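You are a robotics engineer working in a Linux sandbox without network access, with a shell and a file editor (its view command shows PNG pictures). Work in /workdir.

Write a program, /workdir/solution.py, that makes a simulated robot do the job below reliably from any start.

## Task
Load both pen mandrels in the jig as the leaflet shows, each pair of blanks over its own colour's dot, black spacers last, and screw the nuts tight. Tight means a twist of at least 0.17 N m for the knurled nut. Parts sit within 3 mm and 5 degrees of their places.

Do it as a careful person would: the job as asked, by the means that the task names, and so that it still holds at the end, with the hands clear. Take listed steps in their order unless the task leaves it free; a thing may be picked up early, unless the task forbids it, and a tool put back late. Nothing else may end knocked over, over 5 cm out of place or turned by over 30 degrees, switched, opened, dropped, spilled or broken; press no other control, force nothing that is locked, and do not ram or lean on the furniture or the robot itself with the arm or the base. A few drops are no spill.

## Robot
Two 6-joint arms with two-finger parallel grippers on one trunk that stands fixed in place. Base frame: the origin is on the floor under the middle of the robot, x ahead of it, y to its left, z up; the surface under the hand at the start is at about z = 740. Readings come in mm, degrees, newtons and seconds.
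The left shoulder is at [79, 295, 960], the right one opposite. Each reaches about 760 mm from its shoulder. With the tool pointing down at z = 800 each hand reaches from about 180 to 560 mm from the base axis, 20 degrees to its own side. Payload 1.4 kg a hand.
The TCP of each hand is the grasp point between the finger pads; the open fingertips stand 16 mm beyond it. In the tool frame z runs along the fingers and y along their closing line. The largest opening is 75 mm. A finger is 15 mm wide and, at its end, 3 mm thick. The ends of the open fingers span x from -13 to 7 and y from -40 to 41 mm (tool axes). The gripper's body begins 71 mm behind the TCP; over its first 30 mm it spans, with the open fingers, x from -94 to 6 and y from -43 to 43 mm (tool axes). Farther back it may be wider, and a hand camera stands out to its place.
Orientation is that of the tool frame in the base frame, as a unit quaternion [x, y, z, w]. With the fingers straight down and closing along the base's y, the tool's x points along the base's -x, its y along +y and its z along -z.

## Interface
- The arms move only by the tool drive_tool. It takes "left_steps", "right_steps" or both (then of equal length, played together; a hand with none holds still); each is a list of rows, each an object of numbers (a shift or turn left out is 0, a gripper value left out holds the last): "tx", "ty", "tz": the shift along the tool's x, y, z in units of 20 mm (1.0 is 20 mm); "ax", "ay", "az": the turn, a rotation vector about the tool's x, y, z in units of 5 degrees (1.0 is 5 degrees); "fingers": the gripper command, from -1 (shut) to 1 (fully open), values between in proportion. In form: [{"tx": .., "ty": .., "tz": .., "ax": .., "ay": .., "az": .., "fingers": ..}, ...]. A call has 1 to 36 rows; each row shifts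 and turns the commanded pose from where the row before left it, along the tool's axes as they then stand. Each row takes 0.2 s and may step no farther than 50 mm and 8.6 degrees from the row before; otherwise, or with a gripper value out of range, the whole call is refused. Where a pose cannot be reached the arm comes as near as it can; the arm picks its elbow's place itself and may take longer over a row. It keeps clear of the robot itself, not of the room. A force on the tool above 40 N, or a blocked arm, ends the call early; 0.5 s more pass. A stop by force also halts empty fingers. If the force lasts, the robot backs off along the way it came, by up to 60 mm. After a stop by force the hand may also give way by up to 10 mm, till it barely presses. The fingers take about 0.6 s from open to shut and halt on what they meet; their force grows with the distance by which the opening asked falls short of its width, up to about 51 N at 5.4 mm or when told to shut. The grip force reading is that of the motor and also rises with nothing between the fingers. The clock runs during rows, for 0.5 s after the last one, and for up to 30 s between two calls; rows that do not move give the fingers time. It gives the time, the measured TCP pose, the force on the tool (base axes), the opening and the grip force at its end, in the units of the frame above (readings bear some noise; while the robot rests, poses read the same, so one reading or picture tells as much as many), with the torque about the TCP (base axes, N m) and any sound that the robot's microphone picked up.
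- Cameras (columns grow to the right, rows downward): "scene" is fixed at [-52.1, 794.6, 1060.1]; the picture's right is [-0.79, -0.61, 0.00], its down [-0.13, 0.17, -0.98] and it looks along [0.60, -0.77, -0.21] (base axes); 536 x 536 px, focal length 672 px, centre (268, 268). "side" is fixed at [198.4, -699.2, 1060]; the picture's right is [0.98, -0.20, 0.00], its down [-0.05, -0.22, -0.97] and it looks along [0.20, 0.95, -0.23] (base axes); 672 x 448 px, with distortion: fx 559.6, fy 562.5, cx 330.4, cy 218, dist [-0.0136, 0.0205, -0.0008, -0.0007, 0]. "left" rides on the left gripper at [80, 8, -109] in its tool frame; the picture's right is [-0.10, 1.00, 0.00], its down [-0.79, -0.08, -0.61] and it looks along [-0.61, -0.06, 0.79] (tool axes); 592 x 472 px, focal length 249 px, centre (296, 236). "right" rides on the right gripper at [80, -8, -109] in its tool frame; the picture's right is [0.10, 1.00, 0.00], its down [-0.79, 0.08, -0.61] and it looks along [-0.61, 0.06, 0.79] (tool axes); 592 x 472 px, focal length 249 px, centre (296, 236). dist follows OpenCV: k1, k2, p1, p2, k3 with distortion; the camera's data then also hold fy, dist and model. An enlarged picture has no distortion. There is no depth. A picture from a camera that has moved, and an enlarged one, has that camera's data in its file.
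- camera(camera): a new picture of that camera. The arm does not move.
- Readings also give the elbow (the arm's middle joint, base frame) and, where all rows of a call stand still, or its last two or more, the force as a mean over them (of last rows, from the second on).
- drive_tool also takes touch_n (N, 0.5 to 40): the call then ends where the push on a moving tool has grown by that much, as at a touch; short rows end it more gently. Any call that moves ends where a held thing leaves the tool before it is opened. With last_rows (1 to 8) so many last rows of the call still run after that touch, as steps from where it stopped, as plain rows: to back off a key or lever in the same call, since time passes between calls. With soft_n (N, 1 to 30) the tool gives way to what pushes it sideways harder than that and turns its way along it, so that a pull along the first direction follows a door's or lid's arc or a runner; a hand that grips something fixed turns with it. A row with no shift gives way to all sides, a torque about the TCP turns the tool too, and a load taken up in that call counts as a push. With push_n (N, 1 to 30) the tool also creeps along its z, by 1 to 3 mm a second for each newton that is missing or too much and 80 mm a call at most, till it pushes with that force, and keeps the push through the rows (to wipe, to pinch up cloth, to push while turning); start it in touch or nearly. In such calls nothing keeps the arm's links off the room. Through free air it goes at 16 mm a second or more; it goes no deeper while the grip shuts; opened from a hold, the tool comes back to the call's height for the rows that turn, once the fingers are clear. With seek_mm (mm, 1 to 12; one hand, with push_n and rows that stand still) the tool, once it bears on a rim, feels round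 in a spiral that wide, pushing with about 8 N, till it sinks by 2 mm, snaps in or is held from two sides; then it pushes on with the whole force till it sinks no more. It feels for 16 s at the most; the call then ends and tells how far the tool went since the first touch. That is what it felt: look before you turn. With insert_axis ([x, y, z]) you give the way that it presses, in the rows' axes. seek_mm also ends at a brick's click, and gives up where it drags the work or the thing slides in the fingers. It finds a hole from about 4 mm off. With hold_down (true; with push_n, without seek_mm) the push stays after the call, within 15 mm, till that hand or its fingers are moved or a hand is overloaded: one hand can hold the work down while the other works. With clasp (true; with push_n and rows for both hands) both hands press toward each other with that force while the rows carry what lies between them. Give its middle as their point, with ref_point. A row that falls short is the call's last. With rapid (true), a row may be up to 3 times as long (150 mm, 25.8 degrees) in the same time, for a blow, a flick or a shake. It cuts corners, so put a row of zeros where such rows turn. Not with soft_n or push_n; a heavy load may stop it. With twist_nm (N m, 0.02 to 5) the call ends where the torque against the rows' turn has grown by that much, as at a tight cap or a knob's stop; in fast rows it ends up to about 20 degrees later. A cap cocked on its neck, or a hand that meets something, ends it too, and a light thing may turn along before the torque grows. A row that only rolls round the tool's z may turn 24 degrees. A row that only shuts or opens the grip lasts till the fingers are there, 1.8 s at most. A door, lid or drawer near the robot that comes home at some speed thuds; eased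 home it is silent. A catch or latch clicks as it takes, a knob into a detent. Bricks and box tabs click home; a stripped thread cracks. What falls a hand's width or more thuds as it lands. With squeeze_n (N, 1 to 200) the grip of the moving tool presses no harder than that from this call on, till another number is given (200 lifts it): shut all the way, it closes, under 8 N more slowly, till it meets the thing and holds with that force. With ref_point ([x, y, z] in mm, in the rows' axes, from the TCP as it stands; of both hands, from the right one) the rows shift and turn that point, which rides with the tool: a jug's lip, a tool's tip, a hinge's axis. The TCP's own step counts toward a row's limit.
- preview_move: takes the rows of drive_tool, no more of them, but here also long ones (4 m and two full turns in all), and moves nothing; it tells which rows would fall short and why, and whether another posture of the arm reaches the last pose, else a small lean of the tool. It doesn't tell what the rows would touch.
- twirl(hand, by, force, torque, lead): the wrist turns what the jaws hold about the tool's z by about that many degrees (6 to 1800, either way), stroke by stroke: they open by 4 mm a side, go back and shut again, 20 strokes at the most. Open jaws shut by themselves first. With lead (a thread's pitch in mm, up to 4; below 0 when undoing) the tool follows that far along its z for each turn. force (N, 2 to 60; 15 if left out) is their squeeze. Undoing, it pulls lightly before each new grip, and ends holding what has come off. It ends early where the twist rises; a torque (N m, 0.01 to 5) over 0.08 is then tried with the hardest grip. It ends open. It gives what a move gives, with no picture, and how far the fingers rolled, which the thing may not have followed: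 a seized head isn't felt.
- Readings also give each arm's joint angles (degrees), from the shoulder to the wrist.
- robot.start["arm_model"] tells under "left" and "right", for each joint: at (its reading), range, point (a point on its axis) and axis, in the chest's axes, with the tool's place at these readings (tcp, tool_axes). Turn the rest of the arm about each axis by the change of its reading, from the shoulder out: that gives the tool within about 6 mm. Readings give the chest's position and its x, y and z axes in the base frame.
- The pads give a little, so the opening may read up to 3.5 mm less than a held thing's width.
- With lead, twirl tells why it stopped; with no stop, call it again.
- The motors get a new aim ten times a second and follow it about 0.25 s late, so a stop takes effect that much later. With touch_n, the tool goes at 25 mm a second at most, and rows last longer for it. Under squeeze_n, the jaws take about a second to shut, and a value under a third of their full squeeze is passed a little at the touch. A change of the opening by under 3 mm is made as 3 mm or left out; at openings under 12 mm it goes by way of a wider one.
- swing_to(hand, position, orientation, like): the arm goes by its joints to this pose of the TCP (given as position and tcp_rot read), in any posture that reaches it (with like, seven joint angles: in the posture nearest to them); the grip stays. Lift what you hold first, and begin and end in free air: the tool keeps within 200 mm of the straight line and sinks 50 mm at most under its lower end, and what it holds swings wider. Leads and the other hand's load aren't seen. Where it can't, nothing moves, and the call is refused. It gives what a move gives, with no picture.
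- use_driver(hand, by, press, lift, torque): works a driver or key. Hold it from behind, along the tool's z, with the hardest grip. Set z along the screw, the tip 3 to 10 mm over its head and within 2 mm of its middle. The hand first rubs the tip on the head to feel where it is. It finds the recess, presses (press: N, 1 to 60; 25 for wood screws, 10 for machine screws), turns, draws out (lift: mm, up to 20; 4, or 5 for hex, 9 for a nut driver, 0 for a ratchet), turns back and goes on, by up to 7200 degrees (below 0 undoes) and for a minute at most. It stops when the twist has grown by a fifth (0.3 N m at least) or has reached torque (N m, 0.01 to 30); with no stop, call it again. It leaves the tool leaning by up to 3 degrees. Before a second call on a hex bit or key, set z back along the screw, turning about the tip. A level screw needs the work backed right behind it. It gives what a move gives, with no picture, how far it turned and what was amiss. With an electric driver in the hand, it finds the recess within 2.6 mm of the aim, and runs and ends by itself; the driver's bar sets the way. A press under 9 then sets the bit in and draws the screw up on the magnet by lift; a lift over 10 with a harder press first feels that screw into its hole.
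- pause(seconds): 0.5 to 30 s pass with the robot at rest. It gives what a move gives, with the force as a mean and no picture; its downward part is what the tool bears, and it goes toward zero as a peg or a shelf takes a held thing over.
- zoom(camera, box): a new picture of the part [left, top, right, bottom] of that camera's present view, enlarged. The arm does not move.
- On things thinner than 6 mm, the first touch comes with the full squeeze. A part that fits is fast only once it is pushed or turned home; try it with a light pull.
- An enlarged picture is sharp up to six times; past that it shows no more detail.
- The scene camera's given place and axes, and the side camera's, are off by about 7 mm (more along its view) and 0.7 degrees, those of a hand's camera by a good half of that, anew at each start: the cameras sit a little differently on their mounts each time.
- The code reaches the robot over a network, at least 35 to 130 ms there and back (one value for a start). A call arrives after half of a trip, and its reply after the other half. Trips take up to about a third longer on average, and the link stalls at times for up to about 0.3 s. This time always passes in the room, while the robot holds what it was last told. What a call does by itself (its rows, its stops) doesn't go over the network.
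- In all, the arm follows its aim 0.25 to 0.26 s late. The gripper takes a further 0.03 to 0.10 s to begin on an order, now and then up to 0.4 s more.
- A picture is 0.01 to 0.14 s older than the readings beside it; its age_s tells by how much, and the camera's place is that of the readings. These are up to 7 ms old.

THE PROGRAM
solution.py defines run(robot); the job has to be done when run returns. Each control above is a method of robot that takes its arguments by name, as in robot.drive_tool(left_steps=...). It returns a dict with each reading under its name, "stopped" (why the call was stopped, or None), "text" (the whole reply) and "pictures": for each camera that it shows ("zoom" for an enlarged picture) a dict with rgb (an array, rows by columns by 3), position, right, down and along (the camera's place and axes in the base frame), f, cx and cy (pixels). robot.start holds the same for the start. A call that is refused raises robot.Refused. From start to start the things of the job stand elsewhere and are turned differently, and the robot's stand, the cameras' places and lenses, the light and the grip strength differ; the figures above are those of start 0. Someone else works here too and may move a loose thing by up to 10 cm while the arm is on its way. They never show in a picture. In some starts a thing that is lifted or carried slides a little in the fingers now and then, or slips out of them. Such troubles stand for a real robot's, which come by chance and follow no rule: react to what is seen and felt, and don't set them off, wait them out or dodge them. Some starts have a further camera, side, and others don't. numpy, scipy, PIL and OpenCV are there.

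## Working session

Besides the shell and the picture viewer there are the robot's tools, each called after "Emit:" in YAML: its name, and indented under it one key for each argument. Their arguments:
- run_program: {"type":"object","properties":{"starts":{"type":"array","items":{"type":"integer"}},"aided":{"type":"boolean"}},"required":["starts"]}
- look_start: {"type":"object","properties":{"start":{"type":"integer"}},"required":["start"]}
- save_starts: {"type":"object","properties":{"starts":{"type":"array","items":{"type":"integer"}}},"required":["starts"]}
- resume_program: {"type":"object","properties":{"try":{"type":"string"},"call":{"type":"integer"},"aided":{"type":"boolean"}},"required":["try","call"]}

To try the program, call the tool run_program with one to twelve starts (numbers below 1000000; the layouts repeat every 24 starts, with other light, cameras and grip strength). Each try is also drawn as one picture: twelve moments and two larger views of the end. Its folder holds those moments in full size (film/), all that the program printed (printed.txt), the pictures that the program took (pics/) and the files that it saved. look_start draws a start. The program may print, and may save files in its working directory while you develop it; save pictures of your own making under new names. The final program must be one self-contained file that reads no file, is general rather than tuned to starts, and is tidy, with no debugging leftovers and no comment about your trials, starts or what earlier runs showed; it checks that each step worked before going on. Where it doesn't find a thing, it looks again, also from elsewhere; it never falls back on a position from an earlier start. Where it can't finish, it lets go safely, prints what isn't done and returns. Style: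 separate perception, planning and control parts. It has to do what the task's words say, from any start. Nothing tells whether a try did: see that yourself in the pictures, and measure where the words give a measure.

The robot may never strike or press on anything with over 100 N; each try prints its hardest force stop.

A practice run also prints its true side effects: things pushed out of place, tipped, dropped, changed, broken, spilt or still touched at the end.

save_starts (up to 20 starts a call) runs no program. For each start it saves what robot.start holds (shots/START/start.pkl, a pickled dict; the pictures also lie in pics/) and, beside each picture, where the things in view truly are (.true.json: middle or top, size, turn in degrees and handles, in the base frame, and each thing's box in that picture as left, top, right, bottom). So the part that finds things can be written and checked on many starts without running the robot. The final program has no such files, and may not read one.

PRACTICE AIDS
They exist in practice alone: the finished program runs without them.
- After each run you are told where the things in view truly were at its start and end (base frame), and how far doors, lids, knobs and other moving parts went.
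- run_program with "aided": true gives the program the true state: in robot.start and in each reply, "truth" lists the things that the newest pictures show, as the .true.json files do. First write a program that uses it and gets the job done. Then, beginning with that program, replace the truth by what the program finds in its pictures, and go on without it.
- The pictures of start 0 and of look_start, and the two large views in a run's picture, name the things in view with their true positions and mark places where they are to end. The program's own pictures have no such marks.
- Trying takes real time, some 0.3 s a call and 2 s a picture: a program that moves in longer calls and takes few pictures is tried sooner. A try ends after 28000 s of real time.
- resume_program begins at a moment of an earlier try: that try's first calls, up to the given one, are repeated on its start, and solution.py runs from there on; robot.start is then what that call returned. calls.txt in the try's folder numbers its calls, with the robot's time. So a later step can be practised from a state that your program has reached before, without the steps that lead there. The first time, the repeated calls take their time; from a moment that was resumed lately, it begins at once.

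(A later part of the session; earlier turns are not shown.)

```bash
cd /workdir; cat src/g_skills.py
```

```text
# ======================================================================================
# Skills
# ======================================================================================

LOOSE_SQUEEZE, USUAL_SQUEEZE, FULL_SQUEEZE = 1, 22, 200
SQUEEZE = {"mandrel": FULL_SQUEEZE, "nut": 30}
SNUG, TIGHT = 0.13, 0.28                                 # N m; the job asks for 0.17 at least
NUT_GAP = 46.0
CARRIED = TABLE + JIG_HEIGHT + 14                        # the height of a carried mandrel's lower end
HIGHEST_HOLD = 148.0                                     # on a mandrel; from higher, its hexagon is out of sight
HANGING_HOLD = 172.0                                     # from here up, its tip clears the palm of an upright hand
READY = 7.0                                              # over the tip, which a held part then leaves in sight


def tip_of(stack, bare=MANDREL - 40):
    """A mandrel with the piece to aim by: its tip, or the spacer right under it."""
    if stack.needs == "nut":
        low = stack.filled - HEIGHTS["spacer"]
        return replace(stack.bodies[0], feature=partial(raised_contour, kind="spacer", low=low), pivot=low + 8)
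    return replace(stack.bodies[0], feature=partial(tip_contour, bare=max(bare, stack.filled + 2)), pivot=MANDREL - 6)


class Worker:
    """What one arm can do with the parts."""

    def __init__(self, arm, world):
        self.arm, self.world = arm, world

    # ---- Looking

    def look(self, body, radius, turning=(0, 0, 0), farther=0.03, least=0.55, held=False):
        """A close look at a body that lies within radius mm of where it is thought to be."""
        arm = self.arm
        view = arm.close_view(contour(body, arm.frame.eye)[0], radius)
        screens = [other for other in self.world.of_kind("mandrel", *PARTS) if level_distance(other.at, body.at) > 14
                   and level_distance(other.at, view.eye) < level_distance(body.at, view.eye)]
        for screen in screens + [arm.held] if arm.load and not held else screens:
            for hull in hulls_of(screen):
                view.hide(hull)
        found = locate(body, view, radius, turning, farther, 1.5 * (held and body.height > 30))
        if body.kind == "mandrel" and body.lying:        # its rod looks the same all along
            found = found.moved(found.axes[:, 2] * ((body.middle - found.middle) @ found.axes[:, 2]))
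        if found.score < least:
            raise Unseen(f"the {body.kind} is not seen where it should be")
        return Fix(found, unit(found.middle - view.eye), 1.0 if body.kind in PARTS or body.feature else 2.0)

    def holds(self):
        load = self.arm.load
        return load is not None and self.arm.gap > min(width_of(load), load.height) - 4

    @property
    def held_at(self):
        """How far from its lower end the mandrel is held."""
        return self.arm.load.local(ROD_PINCH)[2]

    def find_held_mandrel(self, sunk):
        """Look for the mandrel where it was, then wherever it may have slid, swung and rolled to."""
        arm, hangs = self.arm, self.held_at > HANGING_HOLD
        held = collar_of(arm.held, SOCKET_DEPTH + 2) if sunk and not hangs else shank_of(arm.held)
        pinch = carried(arm.pose, arm.load.point([[0, 0, self.held_at]]) * [1, 0, 1])[0]
        view = arm.close_view(pinch - np.outer([100, 225] if hangs else [20, 105], held.axes[:, 2]), 40 if hangs else 22)
        search = partial(find_pinched, held, pinch, arm.pose[:3, 1], view)
        found = search(self.held_at + evenly(3, 1.5), evenly(1.5, 1.5), evenly(8, 8))
        if found.score < 0.72:
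            holds, swings = (np.arange(165, 237, 5), evenly(21, 1.2)) if hangs else (np.arange(85, 170, 2.5), evenly(24, 3))
            other = search(holds, swings, np.arange(-30, 30, 7.5))
            if other.score > found.score + 0.03 + sunk * np.linalg.norm(other.axes[:, 2] - held.axes[:, 2]):
                found = other
        if found.score > 0.5:
            return found
        if not hangs and shows_bare_rod(held, pinch, view):
            raise Slid("the mandrel has slid through the fingers")
        raise Unseen("the mandrel is not seen in the hand")

    def find_held_part(self, turning):
        """Look for the part where it was, then where it may have slid or swung to."""
        held, pads = self.arm.held, self.arm.pose[:3, 1]
        axis, clear = held.axes[:, 2], 0.48 if held.kind == "steel" else 0.58
        fixes = [self.look(held, 6, turning * axis, farther=0.0, least=0.0, held=True)]
        for swing in (0, 18):
            if fixes[-1].body.score > clear:
                break
            rough = self.look(held.moved(-5 * UP), 15, swing * pads, least=0.0, held=True).body
            fixes.append(self.look(rough, 4, swing / 4 * pads, farther=0.0, least=0.0, held=True))
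            fixes[-1].body.score -= 0.08 * bool(swing)
        fix = max(fixes, key=lambda each: each.body.score)
        if fix.body.score < 0.33:
            raise Unseen(f"the {held.kind} is not seen in the hand")
        found = fix.body
        if found.axes[:, 2] @ axis < 0.998:
            return found
        expected = held.moved(axis * ((found.at - held.at) @ axis))   # unless it has swung, the grip tells its distance too
        blend = combined([Fix(expected, fix.sight, 0.5), fix], 0.5)
        return found.moved(fix.sight * ((blend.middle - found.middle) @ fix.sight))

    def look_at_load(self, turning=0.0, sunk=False):
        """Correct where the held thing sits between the fingers."""
        arm = self.arm
        if not self.holds():
            raise Trouble(f"the {arm.load.kind} is not in the hand")
        found = self.find_held_mandrel(sunk) if arm.load.kind == "mandrel" else self.find_held_part(turning)
        print("   load", (found.at - arm.held.at).round(1), turn_of(found.axes @ arm.held.axes.T).round(1), "%.2f" % found.score)
        arm.load = found.posed(np.linalg.inv(arm.pose) @ found.pose)

    def watch_mandrel(self):
        """A mandrel that slides stays between the fingers, so only a look tells."""
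        before = self.held_at
        try:
            self.look_at_load()
        except Slid:
            raise
        except Unseen:
            return
        if self.held_at > min(before + 8, HIGHEST_HOLD):
            raise Slid("the mandrel has slid in the fingers")

    def carry(self, pose):
        """Take the held thing through free air, to this pose of the tool."""
        self.arm.travel(self.arm.reach(pose), self.watch_mandrel if self.arm.load.kind == "mandrel" else None)

    def holding(self, pose):
        """The tool's pose that puts the held thing at this one."""
        return pose @ np.linalg.inv(self.arm.load.pose)

    # ---- Taking

    def close_on(self, body, grip):
        """Shut the fingers, which pull the body into line with their pads."""
        arm = self.arm
        arm.shut(SQUEEZE.get(body.kind, USUAL_SQUEEZE))
        least, most = [body.height if grip.endwise else width_of(body, askew) for askew in (0, 45 * bool(grip.askew))]
        if not least - 4 < arm.gap < most + 2.5:
            raise Trouble(f"the fingers did not close on the {body.kind} as they should")
        arm.load = load = body.posed(np.linalg.inv(arm.pose) @ body.pose)
        if not grip.endwise:
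            pinch = load.point([0, 0, grip.height])
            axes = turned(np.degrees(np.cross(load.axes[:, 2], unit(load.axes[:, 2] * [1, 0, 1])))) @ load.axes
            askew = wrap(bearing(axes[1]), 90) * (body.kind in BLANKS and not grip.askew)
            arm.load = replace(load, at=pinch * [1, 0, 1] - grip.height * axes[:, 2], axes=axes @ yawed(askew))

    def lift(self, part, grip, height):
        """Raise a part just gripped; if it has slid in the fingers, set it back."""
        arm = self.arm
        arm.straight(shifted(arm.pose, height * UP))
        self.look_at_load(45 * bool(grip.askew))
        if arm.load.local(grip.pinch)[2] > part.height + 1.5:
            arm.straight(shifted(arm.pose, min(part.middle[2] - arm.held.middle[2], 0) * UP), step=7)
            arm.open(arm.gap + 2 * JAW_ROOM)
            self.world.bodies.append(part)
            arm.back_off()
            raise Retry(f"the {part.kind} slid in the fingers")

    def raise_mandrel(self):
        """Lift the held mandrel over rack and jig."""
        arm = self.arm
        for _ in range(3):
            arm.straight(shifted(arm.pose, max(CARRIED - arm.held.at[2], 0) * UP))
            self.look_at_load()
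            if self.held_at > HIGHEST_HOLD:
                break
            if arm.held.at[2] > CARRIED - 8:
                return
        raise Slid("the mandrel has slid too far in the fingers")

    def hang_mandrel(self, *way):
        """Ease the grip, go this way and stand the hand up, so that the mandrel swings to hang under it."""
        arm, yaw, held_at = self.arm, self.arm.held.yaw, max(self.held_at, HANGING_HOLD + 1)
        arm.shut(LOOSE_SQUEEZE)
        arm.straight(*way, hanging_pose(arm, (arm.pose, *way)[-1]))
        arm.shut(FULL_SQUEEZE)
        plumb = pose_of(carried(arm.pose, np.array([ROD_PINCH]))[0] - held_at * UP, yawed(yaw))
        arm.load = arm.load.posed(np.linalg.inv(arm.pose) @ plumb)

    def come_from_the_side(self, mandrel, grip, azimuth):
        """Put the open fingers round a standing mandrel; returns it as it was seen."""
        arm, tool = self.arm, grip.tool(azimuth)
        arm.open(30)
        arm.travel(arm.reach(shifted(mandrel.pose @ tool, -STAND_OFF * forward(mandrel.pose @ tool))))
        fixes = [self.look(collar_of(mandrel), 12, 30 * UP)]
        if abs(wrap(fixes[0].body.yaw - mandrel.yaw)) > 12:
            mandrel.at, mandrel.axes = fixes[0].body.at, fixes[0].body.axes
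            raise Retry("the mandrel is turned")
        arm.straight(fixes[0].body.pose @ tool)
        found = combined(fixes + [self.look(fixes[0].body, 5, 3 * UP)])
        arm.settle(found.pose @ tool, 1.0, 2.5)
        return found

    def come_from_above(self, part, grip, azimuth):
        """Put the open fingers round a thing on the table; returns it as it was seen."""
        arm, tool, hover = self.arm, grip.tool(azimuth), hover_height(part, grip) * UP
        turning = UP * (10 if part.lying else 4 * (part.kind in BLANKS))
        if part.kind == "mandrel":
            part = rod_of(part, grip.height)
        arm.open(grip.opening(part))
        arm.travel(arm.reach(shifted(part.pose @ tool, hover)))
        least = 0.3 if part.lying and part.kind == "steel" else 0.55   # its flank mirrors the table
        fixes = [self.look(part, 12, turning, least=least)]
        found = combined([Fix(part, UP, 0.0), *fixes], 3.0)
        arm.settle(shifted(found.pose @ tool, hover), 2.0, 6.0, 2.0)
        arm.straight(arm.above(found.pose @ tool, 5), step=7)
        for _ in range(3):
            with suppress(Trouble):                      # from this low, a neighbour may hide it
                fixes.append(self.look(found, 5, farther=0.0, least=min(least, 0.45)))
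                found = combined(fixes)
            ready = arm.above(found.pose @ tool, 5)
            if np.hypot(*arm.miss(ready)[:2]) < 1.5:
                break
            arm.settle(ready, 1.1, 2.5, 1.5)
        arm.nod(0.5 - arm.miss(found.pose @ tool)[2])
        print("   pick", arm.miss(found.pose @ tool)[:3])
        return found

    def take(self, body, grip, azimuth):
        arm, standing_mandrel = self.arm, body.kind == "mandrel" and not body.lying
        found = (self.come_from_the_side if standing_mandrel else self.come_from_above)(body, grip, azimuth)
        body.at, body.axes = found.at, found.axes
        if np.linalg.norm(arm.miss(found.pose @ grip.tool(azimuth))[:3]) > 6:
            raise Retry(f"the fingers do not get round the {body.kind}")
        self.close_on(found, grip)
        self.world.bodies.remove(body)
        if standing_mandrel:
            self.raise_mandrel()
        elif body.kind == "mandrel":
            self.hang_mandrel(*shifted(raised(arm.chain, arm.pose, body, grip.height), 6 * UP))
        elif body.lying:
            arm.straight(shifted(arm.pose, (hover_height(body, grip) + 10) * UP))
        else:
            self.lift(body, grip, hover_height(body, grip) + 10)

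    # ---- Fitting

    def upright_at(self, place, azimuth):
        """The pose of the held thing, upright at a place, with the fingers pointing along azimuth."""
        own = np.linalg.inv(self.arm.load.pose)
        return pose_of(place, yawed(azimuth - bearing(forward(own))))

    def bring(self, pose, step=6.0):
        """Move the held thing straight to a pose; returns how far above it the thing stays."""
        self.arm.straight(self.holding(pose), step=step)
        return self.arm.held.at[2] - pose[2, 3]

    def retreat(self):
        self.arm.straight(shifted(self.arm.pose, -STAND_OFF * forward(self.arm.pose)))

    def let_go(self):
        self.arm.open(width_of(self.arm.load) + 2 * JAW_ROOM + 2)
        self.retreat()

    def resting_at(self, place, grip, azimuth):
        """The tool's pose that rests the held part at a place; where the hand can't get so low, the part leans."""
        if place.lying:
            return place.pose @ grip.tool(azimuth)
        azimuth += place.yaw + grip.askew
        tool = self.holding(self.upright_at(np.zeros(3), azimuth))
        lean = max(np.degrees(np.arccos(-tool[2, 2])) - steepest(place), 0)
        return pose_of(place.at + PARTS[place.kind][0] * np.sin(np.radians(lean)) * UP, turned(lean * heading(azimuth + 90))) @ tool

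    def put_down(self, place, grip, azimuth):
        """Leave the held part on the table, as place shows it; returns it as it should now stand."""
        arm, hover = self.arm, (place.height - grip.height + 27) * UP
        self.carry(shifted(self.resting_at(place, grip, azimuth), hover))
        with suppress(Unseen):                           # the table stops it in any case
            self.look_at_load()
        goal = self.resting_at(place, grip, azimuth)
        arm.straight(arm.above(goal, 6), step=7)
        arm.nod((1.5 if place.lying else 3) - arm.miss(goal)[2])
        part = Body(place.kind, np.r_[arm.held.at[:2], place.at[2]], yawed(arm.held.yaw))
        arm.open(grip.opening(part))
        arm.straight(shifted(arm.pose, hover), step=7)
        return part

    def see_standing(self, part):
        found = self.look(part, 9, 6 * UP * (part.kind in BLANKS)).body
        self.world.bodies.append(replace(found, at=np.r_[found.at[:2], part.at[2]]))

    def enter(self, mouth):
        """Feel the held mandrel's taper into a hole."""
        arm = self.arm
        self.carry(self.holding(shifted(mouth, 14 * UP)))
        for offset in feeling_round(2.5):
            self.look_at_load()
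            arm.settle(self.holding(shifted(mouth, offset + 3 * UP)), 0.8, 3.0, point=arm.load.at)
            if self.bring(shifted(mouth, offset - 22 * UP)) < 6.5:
                return
            self.bring(shifted(mouth, offset + 4 * UP))
        raise Trouble("the mandrel does not enter its hole")

    def stand_on_table(self):
        """Stand the held mandrel on a free spot."""
        arm = self.arm
        arm.straight(shifted(arm.pose, max(CARRIED - arm.held.at[2], 0) * UP))
        pose = parking_pose(arm, self.world)
        if pose is None:
            raise Barred("there is no place to stand the mandrel on")
        arm.travel(arm.reach(self.holding(shifted(pose, (CARRIED - TABLE) * UP))))
        self.bring(shifted(pose, 12 * UP))
        with suppress(Unseen):
            self.look_at_load()
        arm.settle(self.holding(shifted(pose, 8 * UP)), 4.0, 4.0, point=arm.load.at, tries=5)
        for depth in range(0, 70, 6):
            left = self.bring(shifted(pose, -depth * UP)) + depth
            print("   lower", depth, "%.1f" % left, arm.held.at.round(1), arm.held.axes[:, 2])
            if left > 5:
                break
        return Body("mandrel", arm.held.at * [1, 1, 0] + TABLE * UP, yawed(arm.held.yaw))

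    def set_mandrel_aside(self):
        """Let go of a mandrel where it stands safely, so that it can be gripped anew."""
        arm, hole = self.arm, None
        try:
            self.look_at_load(sunk=True)
            if arm.held.at[2] < TABLE + RACK_HEIGHT - 15 and self.held_at < HANGING_HOLD:
                hole = hole_under(self.world, arm.held.at)
        except Slid:                                     # it may reach down to the table
            longest = np.clip(arm.pose[2, 3] - TABLE, self.held_at, MANDREL)
            arm.load = arm.load.moved((self.held_at - longest) * arm.load.axes[:, 2])
            hole = hole_under(self.world, arm.pose[:3, 3])
            if hole is None:
                arm.straight(shifted(arm.pose, (CARRIED - TABLE) * UP))
                self.hang_mandrel()
                self.look_at_load()
        except Unseen:
            pass
        self.world.bodies.append(self.stand_on_table() if hole is None else Body("mandrel", hole, yawed(arm.held.yaw)))
        arm.open(FULL_GAP / 2)
        self.retreat()

    def find_socket(self, stack, tool):
        """Place a socket by looking past the held mandrel on both sides."""
        socket, fixes = Body("socket", stack.socket, self.world.jig.axes), []
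        for pose in outlooks(self.arm, self.world, tool, socket.at):
            self.carry(pose)
            fixes.append(self.look(socket, 9))
        if not fixes:
            raise Barred("there is no place from which to see the socket")
        return combined(fixes)

    def insert_mandrel(self, stack, azimuth):
        arm, jig = self.arm, self.world.jig
        axes = self.upright_at(stack.socket, azimuth)[:3, :3]
        axes = yawed(wrap(jig.yaw - bearing(axes[:, 0]), 60)) @ axes
        socket = self.find_socket(stack, self.holding(pose_of(stack.socket + 18 * UP, axes)))
        self.enter(pose_of(socket.at, axes))
        mandrel = Body("mandrel", socket.at - (SHANK + SOCKET_DEPTH) * UP, jig.axes)
        for twist in (0, 5, -5, 10, -10, 18, -18, 0):
            if self.bring(pose_of(mandrel.at - 4 * UP, yawed(twist) @ axes)) < 7.5:
                break
            self.look_at_load(sunk=True)
        self.look_at_load(sunk=True)
        found = arm.held
        print("   stand", (found.point(COLLAR_TOP * UP) - mandrel.point(COLLAR_TOP * UP)).round(1))
        if np.linalg.norm((found.point(SHANK * UP) - mandrel.point(SHANK * UP)) / [14, 14, 2 * SOCKET_DEPTH]) > 1:
            raise Trouble("the mandrel is not in its socket")
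        self.world.bodies.append(mandrel)
        self.let_go()
        with suppress(Unseen):
            found = self.look(collar_of(mandrel, SOCKET_DEPTH + 2), 14, 30 * UP, least=0.45).body
        if found.at[2] - mandrel.at[2] > 5:
            mandrel.at, mandrel.axes = mandrel.at + SOCKET_DEPTH * UP, yawed(found.yaw)
            raise Retry("the mandrel stands too high in its socket")
        stack.bodies.append(mandrel)

    def aim_at_tip(self, stack, azimuth, offset, fixes):
        """Hold the part over the rod, from where a nod puts it on the tip."""
        arm = self.arm
        for attempt in range(8):
            tip = combined(fixes)
            ready = arm.above(self.holding(self.upright_at(tip.top + offset, azimuth)), READY)
            miss = arm.miss(ready, arm.load.at)
            if attempt == 0:
                arm.straight(ready)
                self.look_at_load()
            elif np.hypot(*miss[:2]) < 0.7 + 0.05 * attempt and abs(miss[2]) < 2.5:
                break
            else:
                arm.settle(ready, 0.55, 2.0, 2.0, point=arm.load.at, tries=8)
            fixes.append(self.look(tip, 5, least=0.25))
        stack.shift(tip.top - stack.bodies[0].top)

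    def engage(self, stack, azimuth):
        """Put the held part's bore over the rod's tip; a part that meets the tip slides ahead on it."""
        arm = self.arm
        self.carry(self.holding(self.upright_at(stack.bodies[0].top + 26 * UP, azimuth)))
        for ahead in (-0.4, -1.5, -0.4, -3.0, 1.5):
            fixes = [self.look(tip_of(stack), 8, least=0.25)]
            self.aim_at_tip(stack, azimuth, ahead * heading(azimuth), fixes)
            top = stack.bodies[0].top
            arm.nod(arm.held.at[2] - top[2] + 9)
            print("   engage", ahead, arm.held.at - top, np.array([(f.body.top - top) @ f.sight for f in fixes]).round(1))
            if top[2] - arm.held.at[2] > 4.5 and level_distance(top, arm.held.at) < 5:
                return
            arm.nod(-16)
        raise Trouble(f"the {arm.load.kind} does not go onto the rod")

    def see_seated(self, stack, part):
        """Enter a part in its stack once it is seen to sit there."""
        arm, pose, blank = self.arm, self.arm.pose, part.kind in BLANKS
        for aside in (0, 25, -25):
            with suppress(Trouble):
                if aside:
                    arm.travel(arm.reach(shifted(pose, aside * pose[:3, 1] + 20 * UP - 10 * forward(pose))))
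                found = self.look(part, 7, 45 * UP * blank, least=0.65 if blank else 0.42).body
                print("   seated %.2f" % found.score, found.at - part.at, "yaw %.0f" % wrap(found.yaw - self.world.jig.yaw, 90))
                if abs(found.at[2] - part.at[2]) < 5:
                    stack.bodies.append(part)
                    return self.world.bodies.append(part)
        raise Unseen(f"the {part.kind} is not seen on the rod")

    def look_on_rod(self, stack, kind, grip, azimuth):
        """A part that was lost at the rod may have slid down it."""
        part = Body(kind, np.zeros(3), yawed(azimuth))
        part.at = stack.bodies[0].point(NUT_START * UP) if kind == "nut" else stack.seat(part)
        tool = pose_of(part.at, np.eye(3)) @ grip.tool(azimuth)
        rise = max(stack.entry(part)[2] - part.at[2] - 80, 0)
        self.arm.travel(self.arm.reach(shifted(tool, rise * UP - STAND_OFF * forward(tool))))
        with suppress(Unseen):
            self.see_seated(stack, part)

    def thread_part(self, stack, azimuth):
        """Lead the held part down the rod as far as the hand can go, and let it slide home."""
        arm = self.arm
        self.engage(stack, azimuth)
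        top, seat = stack.bodies[0].top, stack.seat(arm.load)
        start, part = self.holding(self.upright_at(top, azimuth)), arm.load.posed(self.upright_at(seat, azimuth))
        depth = free_depth(arm, start, top[2] - seat[2] - 2, self.world)
        arm.straight(shifted(start, -min(depth, part.height + THREAD + 4) * UP))
        apart = 0.0
        with suppress(Unseen):
            apart = level_distance(self.look(tip_of(stack, MANDREL), 12, least=0.4).body.top, arm.held.top)
        print("   apart %.1f" % apart)
        if apart > 6.5:
            arm.straight(shifted(start, 2 * READY * UP))
            raise Trouble(f"the {part.kind} went past the rod")
        with suppress(Stopped):
            arm.straight(shifted(start, -depth * UP))
        print("   lowered", "%.0f of %.0f" % (depth, top[2] - seat[2]), arm.miss(shifted(start, -depth * UP))[:3].round(1))
        self.let_go()
        self.see_seated(stack, part)

    # ---- The nut

    def start_nut(self, stack, azimuth):
        """Slide the nut down to where the thread takes it, and give it its first turn."""
        arm = self.arm
        self.engage(stack, azimuth)
        seat = stack.bodies[0].point([0, 0, NUT_START])
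        nut, start = arm.load.posed(self.upright_at(seat, azimuth)), self.holding(self.upright_at(seat - UP, azimuth))
        with suppress(Stopped):
            arm.nod(arm.held.at[2] - seat[2] + 3)
            arm.swing(start, seat, 0, max(free_turn(arm, start, seat, self.world.solids(stack.bodies)), -90), twist_nm=SNUG)
        arm.open(NUT_GAP)
        arm.swing(start, seat, -arm.miss(start)[5], 0, 8)
        self.retreat()
        self.see_seated(stack, nut)

    def wrench(self, start, centre):
        """Turn a snug nut in small steps; returns the greatest twist that two readings agreed on."""
        arm = self.arm
        arm.swing(start, centre, 0, -6, 3)
        idle = max(0.02, arm.twist)
        arm.shut(FULL_SQUEEZE)
        twists, gaps = [0.0], []
        for angle in np.arange(-6, -50, -2.0):
            arm.swing(start, centre, angle, angle - 2)
            twists.append(arm.twist - idle)
            gaps.append(arm.gap)
            if twists[-1] > TIGHT:
                arm.send([{}])
                twists[-1] = min(twists[-1], arm.twist - idle + 0.03)
            if twists[-1] > TIGHT or arm.gap < 2 * PARTS["nut"][0] - 4:
                break
        print("   wrench idle %.2f" % idle, np.array(twists), np.array(gaps))
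        return max(twists)

    def line_up(self, stack, tool, look):
        """Put the open fingers round the nut; returns the tool's pose."""
        arm, nut = self.arm, stack.bodies[-1]
        if look:
            arm.resync()
            with suppress(Unseen):
                stack.shift((self.look(nut, 4, farther=0.0, least=0.35).body.at - nut.at) * [0.5, 0.5, 1])
        arm.settle(nut.pose @ tool, 1.8, 3.0, 2.0, tries=5)
        return nut.pose @ tool

    def screw_down(self, stack, grip, azimuth):
        """Turn the nut stroke by stroke till it is snug, then wrench it tight."""
        arm, nut, tool = self.arm, stack.bodies[-1], grip.tool(azimuth)
        nut.axes = np.eye(3)
        arm.open(NUT_GAP)
        arm.travel(arm.reach(shifted(nut.pose @ tool, -STAND_OFF * forward(tool))))
        stack.shift(self.look(nut, 8, least=0.35).body.at - nut.at)
        arm.straight(nut.pose @ tool)
        sweep = partial(free_turn, arm, solids=self.world.solids(stack.bodies))
        twist = 0.0
        for stroke in range(12 + int(8 * 360 / max(-sweep(nut.pose @ tool, nut.at), 30))):
            start = self.line_up(stack, tool, twist > SNUG or stroke % 3 == 0)
            try:
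                if twist >= SNUG:
                    twist = self.wrench(start, nut.at)
                else:
                    arm.shut(USUAL_SQUEEZE)
                    arm.swing(start, nut.at, 0, sweep(start, nut.at), twist_nm=SNUG)
            except Stopped:
                twist = SNUG
            angle = -arm.miss(start)[5]
            print("   stroke", stroke, "%.0f" % angle, arm.gap, "%.2f" % twist, "over spacer %.1f" % (nut.at[2] - stack.bodies[-2].top[2]))
            nut.at = nut.at + angle / 360 * PITCH * UP
            arm.open(NUT_GAP)
            arm.swing(start, nut.at, angle, 0, 8)
            if twist > TIGHT:
                stack.tight = True
                return self.retreat()
        raise Trouble("the nut does not get tight")
```

```bash
cd /workdir; cat src/h_job.py src/f_survey.py src/e_control.py
```

```text
# ======================================================================================
# The job
# ======================================================================================

class Job:
    MOST_SETBACKS = 20

    def __init__(self, robot):
        self.world = World()
        self.arms = [Arm(robot, side, self.world) for side in ("left", "right")]
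        self.survey = Survey(self.arms, self.world)
        self.worker, self.transfer = None, None          # these stay set while a step is unfinished
        self.lost, self.doubted = None, []

    def call_up(self, arm):
        self.survey.take_turn(arm)
        self.worker = Worker(arm, self.world)
        return self.worker

    def take(self, transfer):
        worker, body = self.call_up(transfer.arm), transfer.body
        try:
            worker.take(body, transfer.grip, transfer.taking)
        except Trouble as trouble:
            self.world.mishaps.append((transfer.arm.chain, body.pose @ transfer.grip.tool(transfer.taking)))
            self.doubt(body, isinstance(trouble, (Retry, Barred)))
            raise

    def doubt(self, body, mildly):
        """A thing that was not taken as planned is searched for anew, sooner or later."""
        in_hole = hole_under(self.world, body.at) is not None
        if not (in_hole and mildly):
            self.doubted.append(body)
        if body in self.world.bodies and self.doubted.count(body) > (2 if in_hole else 1 if mildly else 0):
            self.world.bodies.remove(body)

    def put_down(self, place, azimuth):
        """A part that has lain may roll or tip back, so it is left to be searched for."""
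        part, self.lost = self.worker.put_down(place, self.transfer.grip, azimuth), place.at
        if not self.transfer.body.lying:
            self.worker.see_standing(part)

    def deliver(self, transfer):
        worker, goal, grip, kind = self.worker, transfer.goal, transfer.grip, transfer.body.kind
        if goal is None:
            return worker.set_mandrel_aside()
        if isinstance(goal, Body):
            return self.put_down(goal, transfer.leaving)
        fit_in = {"mandrel": worker.insert_mandrel, "nut": worker.start_nut}.get(kind, worker.thread_part)
        for attempts_left in (3, 2, 1, 0):
            try:
                return fit_in(goal, self.world.jig.yaw + transfer.leaving)
            except Trouble as trouble:
                if not worker.holds():
                    raise
                if not attempts_left:
                    entry = pose_of(goal.entry(transfer.body), self.world.jig.axes)
                    self.world.mishaps.append((transfer.arm.chain, entry @ grip.tool(transfer.leaving)))
                    raise
                print(f"Trying again: {trouble}.")
            if kind == "mandrel":
                worker.raise_mandrel()
            else:
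                worker.arm.back_off()

    def recover(self):
        """Get the hand empty and into the open after a setback."""
        worker, arm, transfer = self.worker, self.worker.arm, self.transfer
        kind, goal, self.lost = transfer.body.kind, transfer.goal, arm.pose[:3, 3]
        if worker.holds() and kind == "mandrel":
            return worker.set_mandrel_aside()
        if worker.holds():
            arm.back_off()
            return self.put_down(transfer.body, transfer.taking)
        arm.open(min(arm.gap + 2 * JAW_ROOM, FULL_GAP))
        arm.back_off()
        if (isinstance(goal, Stack) and goal.bodies and goal.needs == kind and kind in self.world.missing()
                and level_distance(self.lost, goal.socket) < 80):
            worker.look_on_rod(goal, kind, transfer.grip, self.world.jig.yaw + transfer.leaving)

    def step(self):
        """Do the next thing that is left to do."""
        loose_nuts = [stack for stack in self.world.stacks if stack.needs is None and not stack.tight]
        if self.worker:
            self.recover()
        elif self.world.missing():
            self.survey.review(self.world.jig.at if self.lost is None else self.lost)
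        elif loose_nuts:
            arm, grip, azimuth = best_wrench(self.arms, self.world, loose_nuts[0])
            self.call_up(arm).screw_down(loose_nuts[0], grip, azimuth)
        else:
            transfer = next_transfer(self.arms, self.world)
            if transfer is None:
                raise Hopeless("no hand can get at the next part")
            self.transfer = transfer
            self.take(transfer)
            self.deliver(transfer)
        self.worker = None

    def work(self):
        self.survey.run()
        setbacks = 0
        while self.worker or not all(stack.tight for stack in self.world.stacks):
            try:
                self.step()
            except Trouble as trouble:
                print(f"Setback: {trouble}.")
                setbacks += 1
                if setbacks > self.MOST_SETBACKS:
                    raise Hopeless("there were too many setbacks") from trouble

    def finish(self):
        """Leave the hands empty and clear, and tell what is left undone."""
        for _ in range(2):
            with suppress(Trouble):
                if self.worker:
                    self.recover()
                self.worker = None
        for arm in self.arms:
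            with suppress(Trouble):
                arm.park()
        for stack in self.world.stacks:
            if stack.needs:
                print(f"The {stack.colour} side still lacks: {', '.join(ORDER[len(stack.bodies):])}.")
            elif not stack.tight:
                print(f"The nut on the {stack.colour} side is not tight.")


def run(robot):
    job = Job(robot)
    try:
        job.work()
        print("Both mandrels are loaded and their nuts are tight.")
    except (Hopeless, Trouble) as reason:
        print(f"The job is not done: {reason}.")
    job.finish()

class Survey:
    """Looks over the table with both hands, calibrates the arms and maps what it finds."""

    def __init__(self, arms, world):
        self.arms, self.world = arms, world
        self.shots, self.fingertips = [], {}
        self.random = np.random.default_rng(0)
        cells = np.stack(np.meshgrid(*[np.arange(*ends, 30) for ends in AREA], TABLE), -1).reshape(-1, 3) + OVER_FLOOR
        self.cells = cells[np.min([level_distance(cells, arm.chain.points[0]) for arm in arms], 0) < 700]
        self.unseen = np.ones(len(self.cells))

    def take_turn(self, arm):
        for other in self.arms:
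            if other is not arm:
                other.park()

    def shoot(self, arm):
        view = arm.wide_view()
        sightings = [(part.kind, view.project(part.middle), part.score, part.yaw) for part in find_parts(view, 0.52)]
        view.forget()
        self.unseen *= 1 - 0.75 * in_sight(arm.chain, arm.joints[None], self.cells, self.world.screens())[0]
        return Shot(arm.chain, arm.joints, arm.play, view, sightings)

    def learn(self, arm):
        """Take a shot and let it correct the calibration."""
        known = [part for part, _ in gather(self.shots, 16)]
        self.shots.append(self.shoot(arm))
        align(self.shots[-1], known)
        self.calibrate(22)

    def calibrate(self, tolerance):
        return adjust([arm.chain for arm in self.arms], self.shots, gather(self.shots, tolerance), self.fingertips)

    def interest(self, places):
        """What a look at each cell is worth: most where it is unseen and near to these places."""
        nearest = level_distance(self.cells[:, None], places).min(1)
        return self.unseen * (0.15 + np.exp(-(nearest / 170) ** 2))

    def go_to_best(self, arm, poses, merit):
        for index in np.argsort(-merit)[:8]:
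            way = route(arm.chain, arm.joints, poses[index], self.world.solids(), arm.gap, arm.load)
            with suppress(Stopped):
                if way:
                    return arm.follow(way[1:], rest=4)
        raise Trouble(f"the {arm.side} arm finds no place to look from")

    def high_poses(self, arm):
        """Poses to look down from, and how well each shows each cell."""
        self.take_turn(arm)
        poses = viewpoints(arm.chain, self.world, 900, TABLE + 295, (8, 38), self.random)
        return poses, in_sight(arm.chain, poses, self.cells, self.world.screens())

    def explore(self, arm, looks):
        """Look from above at the parts of the table that have been seen least."""
        poses, sight = self.high_poses(arm)
        for _ in range(looks):
            marks = np.array([part.middle for part, _ in gather(self.shots, 16)]).reshape(-1, 3)
            overlap = np.minimum(in_sight(arm.chain, poses, marks, self.world.screens()).sum(1), 4) + 0.5
            self.go_to_best(arm, poses, sight @ self.interest(marks if len(marks) else [[400.0, 0, TABLE]]) * overlap)
            self.learn(arm)

    def refine(self, arm, looks):
        """Look at the parts from postures like those of the work, each unlike those before."""
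        self.take_turn(arm)
        poses = viewpoints(arm.chain, self.world, 900, TABLE + 130, (20, 48), self.random)
        marks = np.array([part.middle for part, members in gather(self.shots, 12) if len(members) > 1])
        sight = np.minimum(in_sight(arm.chain, poses, marks, self.world.screens()).sum(1), 7)
        for _ in range(looks):
            before = np.array([shot.joints for shot in self.shots if shot.chain is arm.chain])
            self.go_to_best(arm, poses, sight * np.linalg.norm(poses[:, None] - before, axis=-1).min(1) ** 0.7)
            self.learn(arm)

    def see_fingertips(self, arm):
        views = [shot.view for shot in self.shots if shot.chain is arm.chain]
        own = copy(views[0])
        own.pose = arm.chain.mount()
        self.fingertips[arm.chain] = find_fingertips(views, own.project(FINGERTIP * [[1, -1, 1], [1, 1, 1]]))

    def map_fixtures(self):
        views = [shot.view for shot in self.shots]
        jig, rack = find_jig(views), find_mandrels(views)
        if jig and rack:
            self.world.jig, self.world.bodies = jig, [jig, *rack]
        return bool(jig and rack)

    def map_parts(self):
        """Put the best-seen parts of each kind on the map; tells whether all are there."""
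        self.world.bodies = [body for body in self.world.bodies if body not in self.world.loose(*PARTS)]
        views = [shot.view for shot in self.shots]
        for part, members in sorted(gather(self.shots, 10), key=lambda group: -group[0].score):
            if (len(self.world.of_kind(part.kind)) < COUNTS[part.kind] and len(members) > 1
                    and all(level_distance(part.at, other.at) > 12 for other in self.world.bodies)):
                self.world.bodies.append(confirm(part, views, [3, 3, 0, 0, 0, 10 * (part.kind in BLANKS)], (3, 2, 2)))
        return not self.world.missing()

    def map_clutter(self):
        solids = [solid for body in self.world.bodies for solid in solids_of(body)]
        circles = find_clutter([shot.view for shot in self.shots], lambda cells: distances(cells + UP, solids) < 25)
        self.world.clutter = [column(place, radius + 20) for place, radius in circles]

    def run(self):
        for arm in self.arms:
            arm.rise()
        for attempt in range(4):
            for arm in self.arms:
                self.explore(arm, 3 if attempt else 5)
            self.calibrate(14)
            if self.map_fixtures():
                break
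        else:
            raise Trouble("the jig and the mandrels were not found")
        self.map_parts()
        self.map_clutter()
        for arm in self.arms[::-1]:
            self.refine(arm, 5)
            self.see_fingertips(arm)
        for attempts_left in (2, 1, 0):
            self.calibrate(10)
            self.map_fixtures()
            if self.map_parts() or not attempts_left:
                break
            for arm in self.arms:
                self.explore(arm, 2)
        self.map_clutter()
        self.world.mark_spots()
        self.cells = np.vstack([self.cells, *map(perches_of, self.world.fixtures)])
        self.world.stacks = [Stack(self.world.jig, side) for side in (1, -1)]

    # ---- Things that have gone astray

    def masked(self, arm, view, bodies):
        for hull in finger_hulls(arm.pose, arm.gap) + [hull for body in bodies for hull in hulls_of(body)]:
            view.hide(hull)
        return view

    def is_new(self, place, least, without=()):
        """Whether a place is this far from all that the map holds."""
        return AREA[0][0] - 30 < place[0] < AREA[0][1] and distances(place[None], self.world.solids(without))[0] > least

    def strays(self, arm, shot, lost):
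        """The missing things that close views show where a shot has something that is not on the map."""
        view, tried, finds = self.masked(arm, shot.view, self.world.bodies), [], []
        patches = sorted(find_patches(view), key=lambda patch: level_distance(view.at_height(patch[0], TABLE), lost))
        for pixel, kinds in [(pixel, (kind,)) for kind, pixel, *_ in shot.sightings] + patches:
            place = view.at_height(pixel, TABLE + 8)
            kinds = [kind for kind in self.world.missing() if kind in kinds]
            new = self.is_new(place, 5) or "mandrel" in kinds and self.is_new(view.at_height(pixel, TABLE + SHANK + 13), 5)
            if (kinds and new and len(tried) < 7 and level_distance(place, view.eye) < 520
                    and all(level_distance(place, other) > 10 for other in tried)):
                tried.append(place)
                close = self.masked(arm, arm.close_view(place[None], 75 if "mandrel" in kinds else 35), self.world.bodies)
                finds += sorted(find for kind in kinds
                                for find in identify(seen_toward(kind, close, close.project(place)), close))[-1:]
        return [find for find in finds if self.is_new(find.body.middle, 3)]

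    def perched(self, arm):
        """The missing parts that close views surely show on the jig or on the rack."""
        finds = []
        for fixture, kind in product(self.world.fixtures, set(self.world.missing()) & set(PARTS)):
            places = perches_of(fixture)
            places = places[in_sight(arm.chain, arm.joints[None], places, self.world.screens())[0] > 0.7] - OVER_FLOOR
            if len(places) > 5:
                close = self.masked(arm, arm.close_view(places, 20), self.world.of_kind(*PARTS))
                finds += sorted(identify([body.moved(place) for place in places for body in resting_poses(kind)], close))[-1:]
        return [find for find in finds if find.sure]

    def review(self, lost):
        """Find what the map lacks, beginning round the place where it was lost; two looks have to agree."""
        self.unseen, earlier, latest = np.ones(len(self.cells)), [], []
        for turn, arm in enumerate(sorted(self.arms, key=lambda arm: level_distance(arm.chain.points[0], lost)) * 4):
            poses, sight = self.high_poses(arm)
            for look in range(4):
                merit = sight @ self.interest([lost]) + sum(
< truncated lines 312-317 >
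...new(body.middle, 1, self.world.fixtures):
                        self.world.bodies.append(handier(self.arms, self.world, body))
                if not self.world.missing():
                    return
        raise Hopeless(f"a thing is not found again ({', '.join(self.world.missing())})")

# ======================================================================================
# Control
# ======================================================================================

# Degrees by which each joint trails its aim: without load, for each N m of load, and to one side.
FRICTION = np.array([0.37, 0.65, 1.0, 0.75, 0.85, 0.85])
LOAD_FRICTION = np.array([0, 0.095, 0, 0.25, 0, 0])
BIAS = np.array([0.0, -0.35, -0.1, 0.0, 0.0, 0.0])
COMPLIANCE = np.array([0, 0.6, 0.7, 5, 5, 5])             # degrees for each N m that a held thing adds
STICTION = np.array([0.45, 0.6, 0.45, 0.4, 0.4, 0.35])
TAP_GAIN = np.array([0.45, 0.38, 0.48, 0.4, 0.42, 0.38])   # how far a joint follows a tap of one row
GEAR_PLAY, READING_NOISE = 0.15, 0.1
STRETCHED = 44.0                                         # with the elbow straighter, a tap throws the hand about
STAGE = 40.0


class Arm:
    """One arm with its hand and camera."""

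    def __init__(self, robot, side, world):
        self.robot, self.side, self.world = robot, side, world
        self.chain = Chain(robot.start, side)
        self.play, self.joints, self.load = np.zeros(6), self.chain.zero, None
        self.stiction = np.array([STICTION] * 2)         # downward and upward, as last felt
        self.drift = np.zeros(6)                         # by how much moves have lately missed
        self.read(robot.start)
        self.aim = self.joints
        self.command = self.chain.read_pose(self.joints)

    # ---- Readings

    def read(self, reply):
        self.reply = reply
        pose = pose_of(self.reading("position"), Rotation.from_quat(self.reading("tcp_rot")).as_matrix())
        self.moved_to(self.chain.joints_at(pose, self.reading("joint angles")[JOINTS], [0.05] * 3 + [0.1] * 3))

    def reading(self, name):
        return np.array(self.reply[f"{self.side}_{name}"], float)

    def moved_to(self, joints):
        change = joints - self.joints
        self.play = np.clip(self.play + change * (np.abs(change) > READING_NOISE) / GEAR_PLAY, -1, 1)
        self.joints = joints

    gap = property(lambda self: float(self.reading("finger_gap")))
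    twist = property(lambda self: float(self.reading("torque")[2]))
    pose = property(lambda self: self.chain.pose(self.joints, self.play))
    held = property(lambda self: self.load.posed(self.pose @ self.load.pose))

    def view(self, box):
        """An enlarged picture, with the camera where it truly is."""
        view = View(self.robot.zoom(camera=self.side, box=[int(edge) for edge in box])["pictures"]["zoom"])
        tool = view.pose @ np.linalg.inv(self.chain.read_mount)
        self.moved_to(self.chain.joints_at(tool, self.joints, [0.05] * 3 + [0.01] * 3))
        view.pose = self.pose @ self.chain.mount()
        return view

    def wide_view(self):
        """The half of the picture that the hand leaves free, at twice the size."""
        width, height = self.frame.size // 2
        left, right = self.view((0, 0, width, height)), self.view((width, 0, 2 * width, height))
        gain = np.median((left.rgb[:, -1] + 1.0) / (right.rgb[:, 0] + 1.0), 0)
        halves = [left.rgb / np.maximum(gain, 1), right.rgb * np.minimum(gain, 1)]
        left.rgb, left.pose = np.hstack(halves).round().astype(np.uint8), right.pose
        return left

    def close_view(self, points, border=8.0):
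        """An enlarged picture of these points, with a border in mm."""
        frame = self.frame
        pixels = frame.project(points)
        reach = np.ptp(pixels, axis=0) / 2 + border * frame.focal / frame.depth(points).min()
        half = frame.size / 2 * np.clip((2 * reach / frame.size).max(), 1 / 6, 1)
        middle = np.clip((pixels.min(0) + pixels.max(0)) / 2, half, frame.size - half)
        return self.view(np.r_[middle - half, middle + half].round())

    @property
    def frame(self):
        """The camera as it now stands, without a new picture."""
        view = copy(self.chain.lens)
        view.pose = self.pose @ self.chain.mount()
        return view

    # ---- Moves

    def rows_to(self, aim, rapid):
        """The rows that take the commanded pose to these joint aims."""
        goal, rows = self.chain.read_pose(aim), []
        shift, turn = np.split(difference(goal, self.command), 2)
        count = int(max(np.linalg.norm(shift) / 49, np.linalg.norm(turn) / 8.5) / (1 + 2 * rapid)) + 1
        for _ in range(count):
            values = np.r_[shift @ self.command[:3, :3] / 20, turn @ self.command[:3, :3] / 5] / count
            rows.append(dict(zip(("tx", "ty", "tz", "ax", "ay", "az"), values.tolist())))
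            self.command = pose_of(self.command[:3, 3] + shift / count, turned(turn / count) @ self.command[:3, :3])
        self.command, self.aim = goal, aim
        self.moved_to(np.clip(self.joints, aim - 3.5 * FRICTION, aim + 3.5 * FRICTION))
        return rows

    def drive(self, aims, **options):
        """Go through joint aims, a row each."""
        self.send([row for aim in aims for row in self.rows_to(aim, "rapid" in options)], **options)

    def send(self, rows, **options):
        for first in range(0, len(rows), 36):
            self.read(self.robot.drive_tool(**{f"{self.side}_steps": rows[first:first + 36]}, **options))
            stopped = self.reply["stopped"]
            if stopped or any("out of reach" in key for key in self.reply):
                self.aim, self.command = self.joints, self.chain.read_pose(self.joints)
                self.resync()
                raise Stopped(f"the {self.side} arm was stopped: {stopped}") if stopped else Short(f"the {self.side} arm fell short")

    def resync(self):
        """Tell the arm its commanded pose outright; rows only tell it steps, whose errors add up."""
        with suppress(self.robot.Refused):
            self.read(self.robot.swing_to(hand=self.side, position=self.command[:3, 3].tolist(),
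                                          orientation=Rotation.from_matrix(self.command[:3, :3]).as_quat().tolist(),
                                          like=self.reading("joint angles").tolist()))

    def friction(self, joints):
        return FRICTION + LOAD_FRICTION * np.abs(self.chain.loads(joints))

    def bias(self, joints):
        """The middle of the friction's band: the aim that leaves each joint free of it."""
        if self.load is None:
            return BIAS + self.drift
        lifts = np.degrees(self.chain.jacobian(self.chain.links(joints), self.load.middle)[..., 2, :]) / 1000
        return BIAS + self.drift + COMPLIANCE * WEIGHTS[self.load.kind] * lifts

    def glide(self, way, rest=2, **options):
        """Go through joint poses, a row each, with aims that lead them by the friction."""
        way = np.vstack([way] + [way[-1]] * rest)
        leads = [np.clip((self.aim - self.bias(self.joints) - self.joints) / self.friction(self.joints), -1, 1)]
        for step in np.diff(way, axis=0, prepend=[self.joints]):
            leads.append(np.clip(leads[-1] + step / 0.15, -1, 1))
        self.drive(way + self.bias(way) + leads[1:] * self.friction(way), **options)

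    def tap(self, wanted):
        """Move the joints by small angles: a short, strong aim breaks their friction."""
        before, way = self.joints, np.sign(wanted)
        index = (way > 0).astype(int), np.arange(6)
        middle = before + self.bias(before)
        kick = way * (self.friction(before) + self.stiction[index]) + wanted / TAP_GAIN
        self.drive([middle, middle + kick, middle + wanted, middle + wanted], rapid=True)
        self.play[0] = 0.0                               # the jolt leaves the first joint anywhere in its play
        short = (np.abs(wanted) - (self.joints - before) * way) * np.abs(way)
        stuck = (short > 0.85 * np.abs(wanted)) & (way != 0)
        self.stiction[index] = np.clip(self.stiction[index] + 0.1 * stuck + np.clip(short, -0.25, 0.1) / 2, -0.3, 1.1)

    def miss(self, goal, point=(0, 0, 0)):
        """The shift of a point of the tool, and the turn, that would take the tool to the goal."""
        offset = pose_of(point, np.eye(3))
        return difference(goal @ offset, self.pose @ offset)

    def settle(self, goal, level, upright, turn=1.0, point=(0, 0, 0), tries=16):
        """Bring the tool within these tolerances of the goal, or as near as it will go."""
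        allowed, gently = np.array([level, level, upright, turn, turn, turn]), self.joints[2] < STRETCHED
        long_moves = 0
        for _ in range(tries):
            miss = self.miss(goal, point) / allowed
            if np.linalg.norm(miss) < 1 or long_moves > 3 - 2 * gently:
                return
            slope = self.chain.jacobian(self.chain.links(self.joints), point) / allowed[:, None]
            effects = np.linalg.norm(slope, axis=0)
            for held_still in (1e6, 0.0):                # the first joint has most play, so it is spared if it can be
                wanted = np.linalg.solve(slope.T @ slope + np.diag(0.03 * effects ** 2 + 0.3 + held_still * np.eye(6)[0]),
                                         slope.T @ miss)
                if np.linalg.norm(miss - slope @ wanted) < 0.8:
                    break
            if gently or np.abs(wanted[:3]).max() > 1.0 or np.abs(wanted).max() > 2.0:
                self.follow([self.reach(goal)], 12)
                long_moves += 1
                continue
            worth = np.abs(wanted) * effects
            try:
                self.tap(np.clip(wanted, -0.6, 0.6) * (worth > min(0.3, worth.max() / 2)))
            except Short:                                # close to the robot's body, there is no room for taps
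                gently = True

    def follow(self, way, step=45.0, rest=2):
        self.glide(paced([self.joints, *way], step), rest)

    def straight(self, *goals, step=9.0, **options):
        """Move the tool along straight lines through these poses."""
        pose, poses = self.pose, []
        for goal in goals:
            change = difference(goal, pose)
            count = int(np.linalg.norm(change * TURN_WEIGHT) / step) + 2
            shares = np.linspace(0, 1, count + 1)[1:, None]
            poses += list(pose_of(pose[:3, 3] + shares * change[:3], turned(shares * change[3:]) @ pose[:3, :3]))
            pose = goal
        way, reached = self.chain.solve(np.array(poses), self.joints)
        if not reached.all():
            raise Barred(f"the {self.side} arm can't go straight to its goal")
        self.glide(way, **options)

    def nodded(self, joints, depth):
        """These joints, with the hand lowered by the shoulder alone."""
        return joints + [0, -depth / self.chain.jacobian(self.chain.links(joints))[2, 1], 0, 0, 0, 0]

    def nod(self, depth):
        """Lower the hand in a way that lets no other joint stray."""
        self.glide(np.linspace(self.joints, self.nodded(self.joints, depth), 6)[1:])

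    def above(self, pose, depth):
        """The pose from which a nod of that depth leads to this one."""
        return self.chain.pose(self.nodded(self.reach(pose), -depth))

    def swing(self, pose, centre, first, last, step=6.0, **options):
        """Turn the tool from a pose about the upright through centre, from one angle to another."""
        count = int(abs(last - first) / step) + 2
        angles = np.interp(np.arange(1.0, count + 1), [0, 1, count - 1, count], [0, 0.5, count - 1.5, count - 1]) / (count - 1)
        way, reached = self.chain.solve(swung(pose, centre, first + angles * (last - first)))
        if not reached.all():
            raise Barred(f"the {self.side} arm can't swing round the nut")
        self.glide(way, **options)

    def back_off(self):
        """Out from between the things, by the way that leaves most room."""
        steps, options = np.linspace(0.2, 1, 5)[:, None], []
        for back, up in ((0, 50), (STAND_OFF, 0), (STAND_OFF, 20), (30, 45), (0, 20)):
            goals = shifted(self.pose, steps * (up * UP - back * forward(self.pose)))
            joints, reached = self.chain.solve(goals, self.joints)
            if reached.all():
                options.append((clearance(self.chain, joints, self.world.solids(), self.gap, self.load).sum(), goals[-1]))
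        if options:
            self.straight(max(options, key=lambda option: option[0])[1])

    def travel(self, goal, watch=None):
        """Go through free air to these joint readings; watch is called after each short stage."""
        self.resync()
        way = route(self.chain, self.joints, goal, self.world.solids(), self.gap, self.load)
        if way is None:
            raise Barred(f"the {self.side} arm has no free way")
        if watch:
            rows = paced(way, 25)
            gone = np.linalg.norm(np.diff(self.chain.pose(rows)[:, :3, 3], axis=0), axis=1).cumsum()
            for stage in np.split(rows, np.flatnonzero(np.diff(gone // STAGE, prepend=0)) + 1):
                self.glide(stage)
                watch()
        else:
            self.follow(way[1:])
            self.drift += 0.2 * np.clip(goal - self.joints, -1, 1) * (np.abs(goal - way[-2]) > 1.5)

    def reach(self, pose):
        """Joint readings for a pose near the present one, or else in the usual posture."""
        for near in (self.joints, None)[::1 if level_distance(pose[:3, 3], self.pose[:3, 3]) < 100 else -1]:
            joints, reached = self.chain.solve(pose, near)
            if reached:
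                return joints
        raise Barred(f"the {self.side} arm can't reach its goal")

    def rise(self):
        """From the start, straight up to over the tallest thing."""
        place = self.pose[:3, 3] * [1, 1, 0] + (TABLE + 312) * UP
        axes = tool_axes(bearing(place - self.chain.points[0]), 22)
        self.follow([self.chain.solve(pose_of(place, axes), self.joints)[0]])

    def park(self):
        """Out of the other arm's way."""
        outward = np.sign(self.chain.points[0, 1]) * 60
        place = self.chain.points[0] * [1, 1, 0] + 290 * heading(outward) + (TABLE + 315) * UP
        goal = self.chain.solve(pose_of(place, tool_axes(outward, 20)))[0]
        if span(goal, self.joints) > 60:
            self.travel(goal)

    # ---- Fingers

    def work_fingers(self, fingers, **options):
        with suppress(Stopped):                          # a stop halts the fingers, but eases the arm
            return self.send([{"fingers": fingers}, {}], **options)
        self.send([{"fingers": fingers}, {}], **options)

    def open(self, gap=FULL_GAP):
        self.load = None
        self.work_fingers(2 * min(gap / FULL_GAP, 1.0) - 1)

    def shut(self, force):
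        self.work_fingers(-1.0, squeeze_n=force)
```

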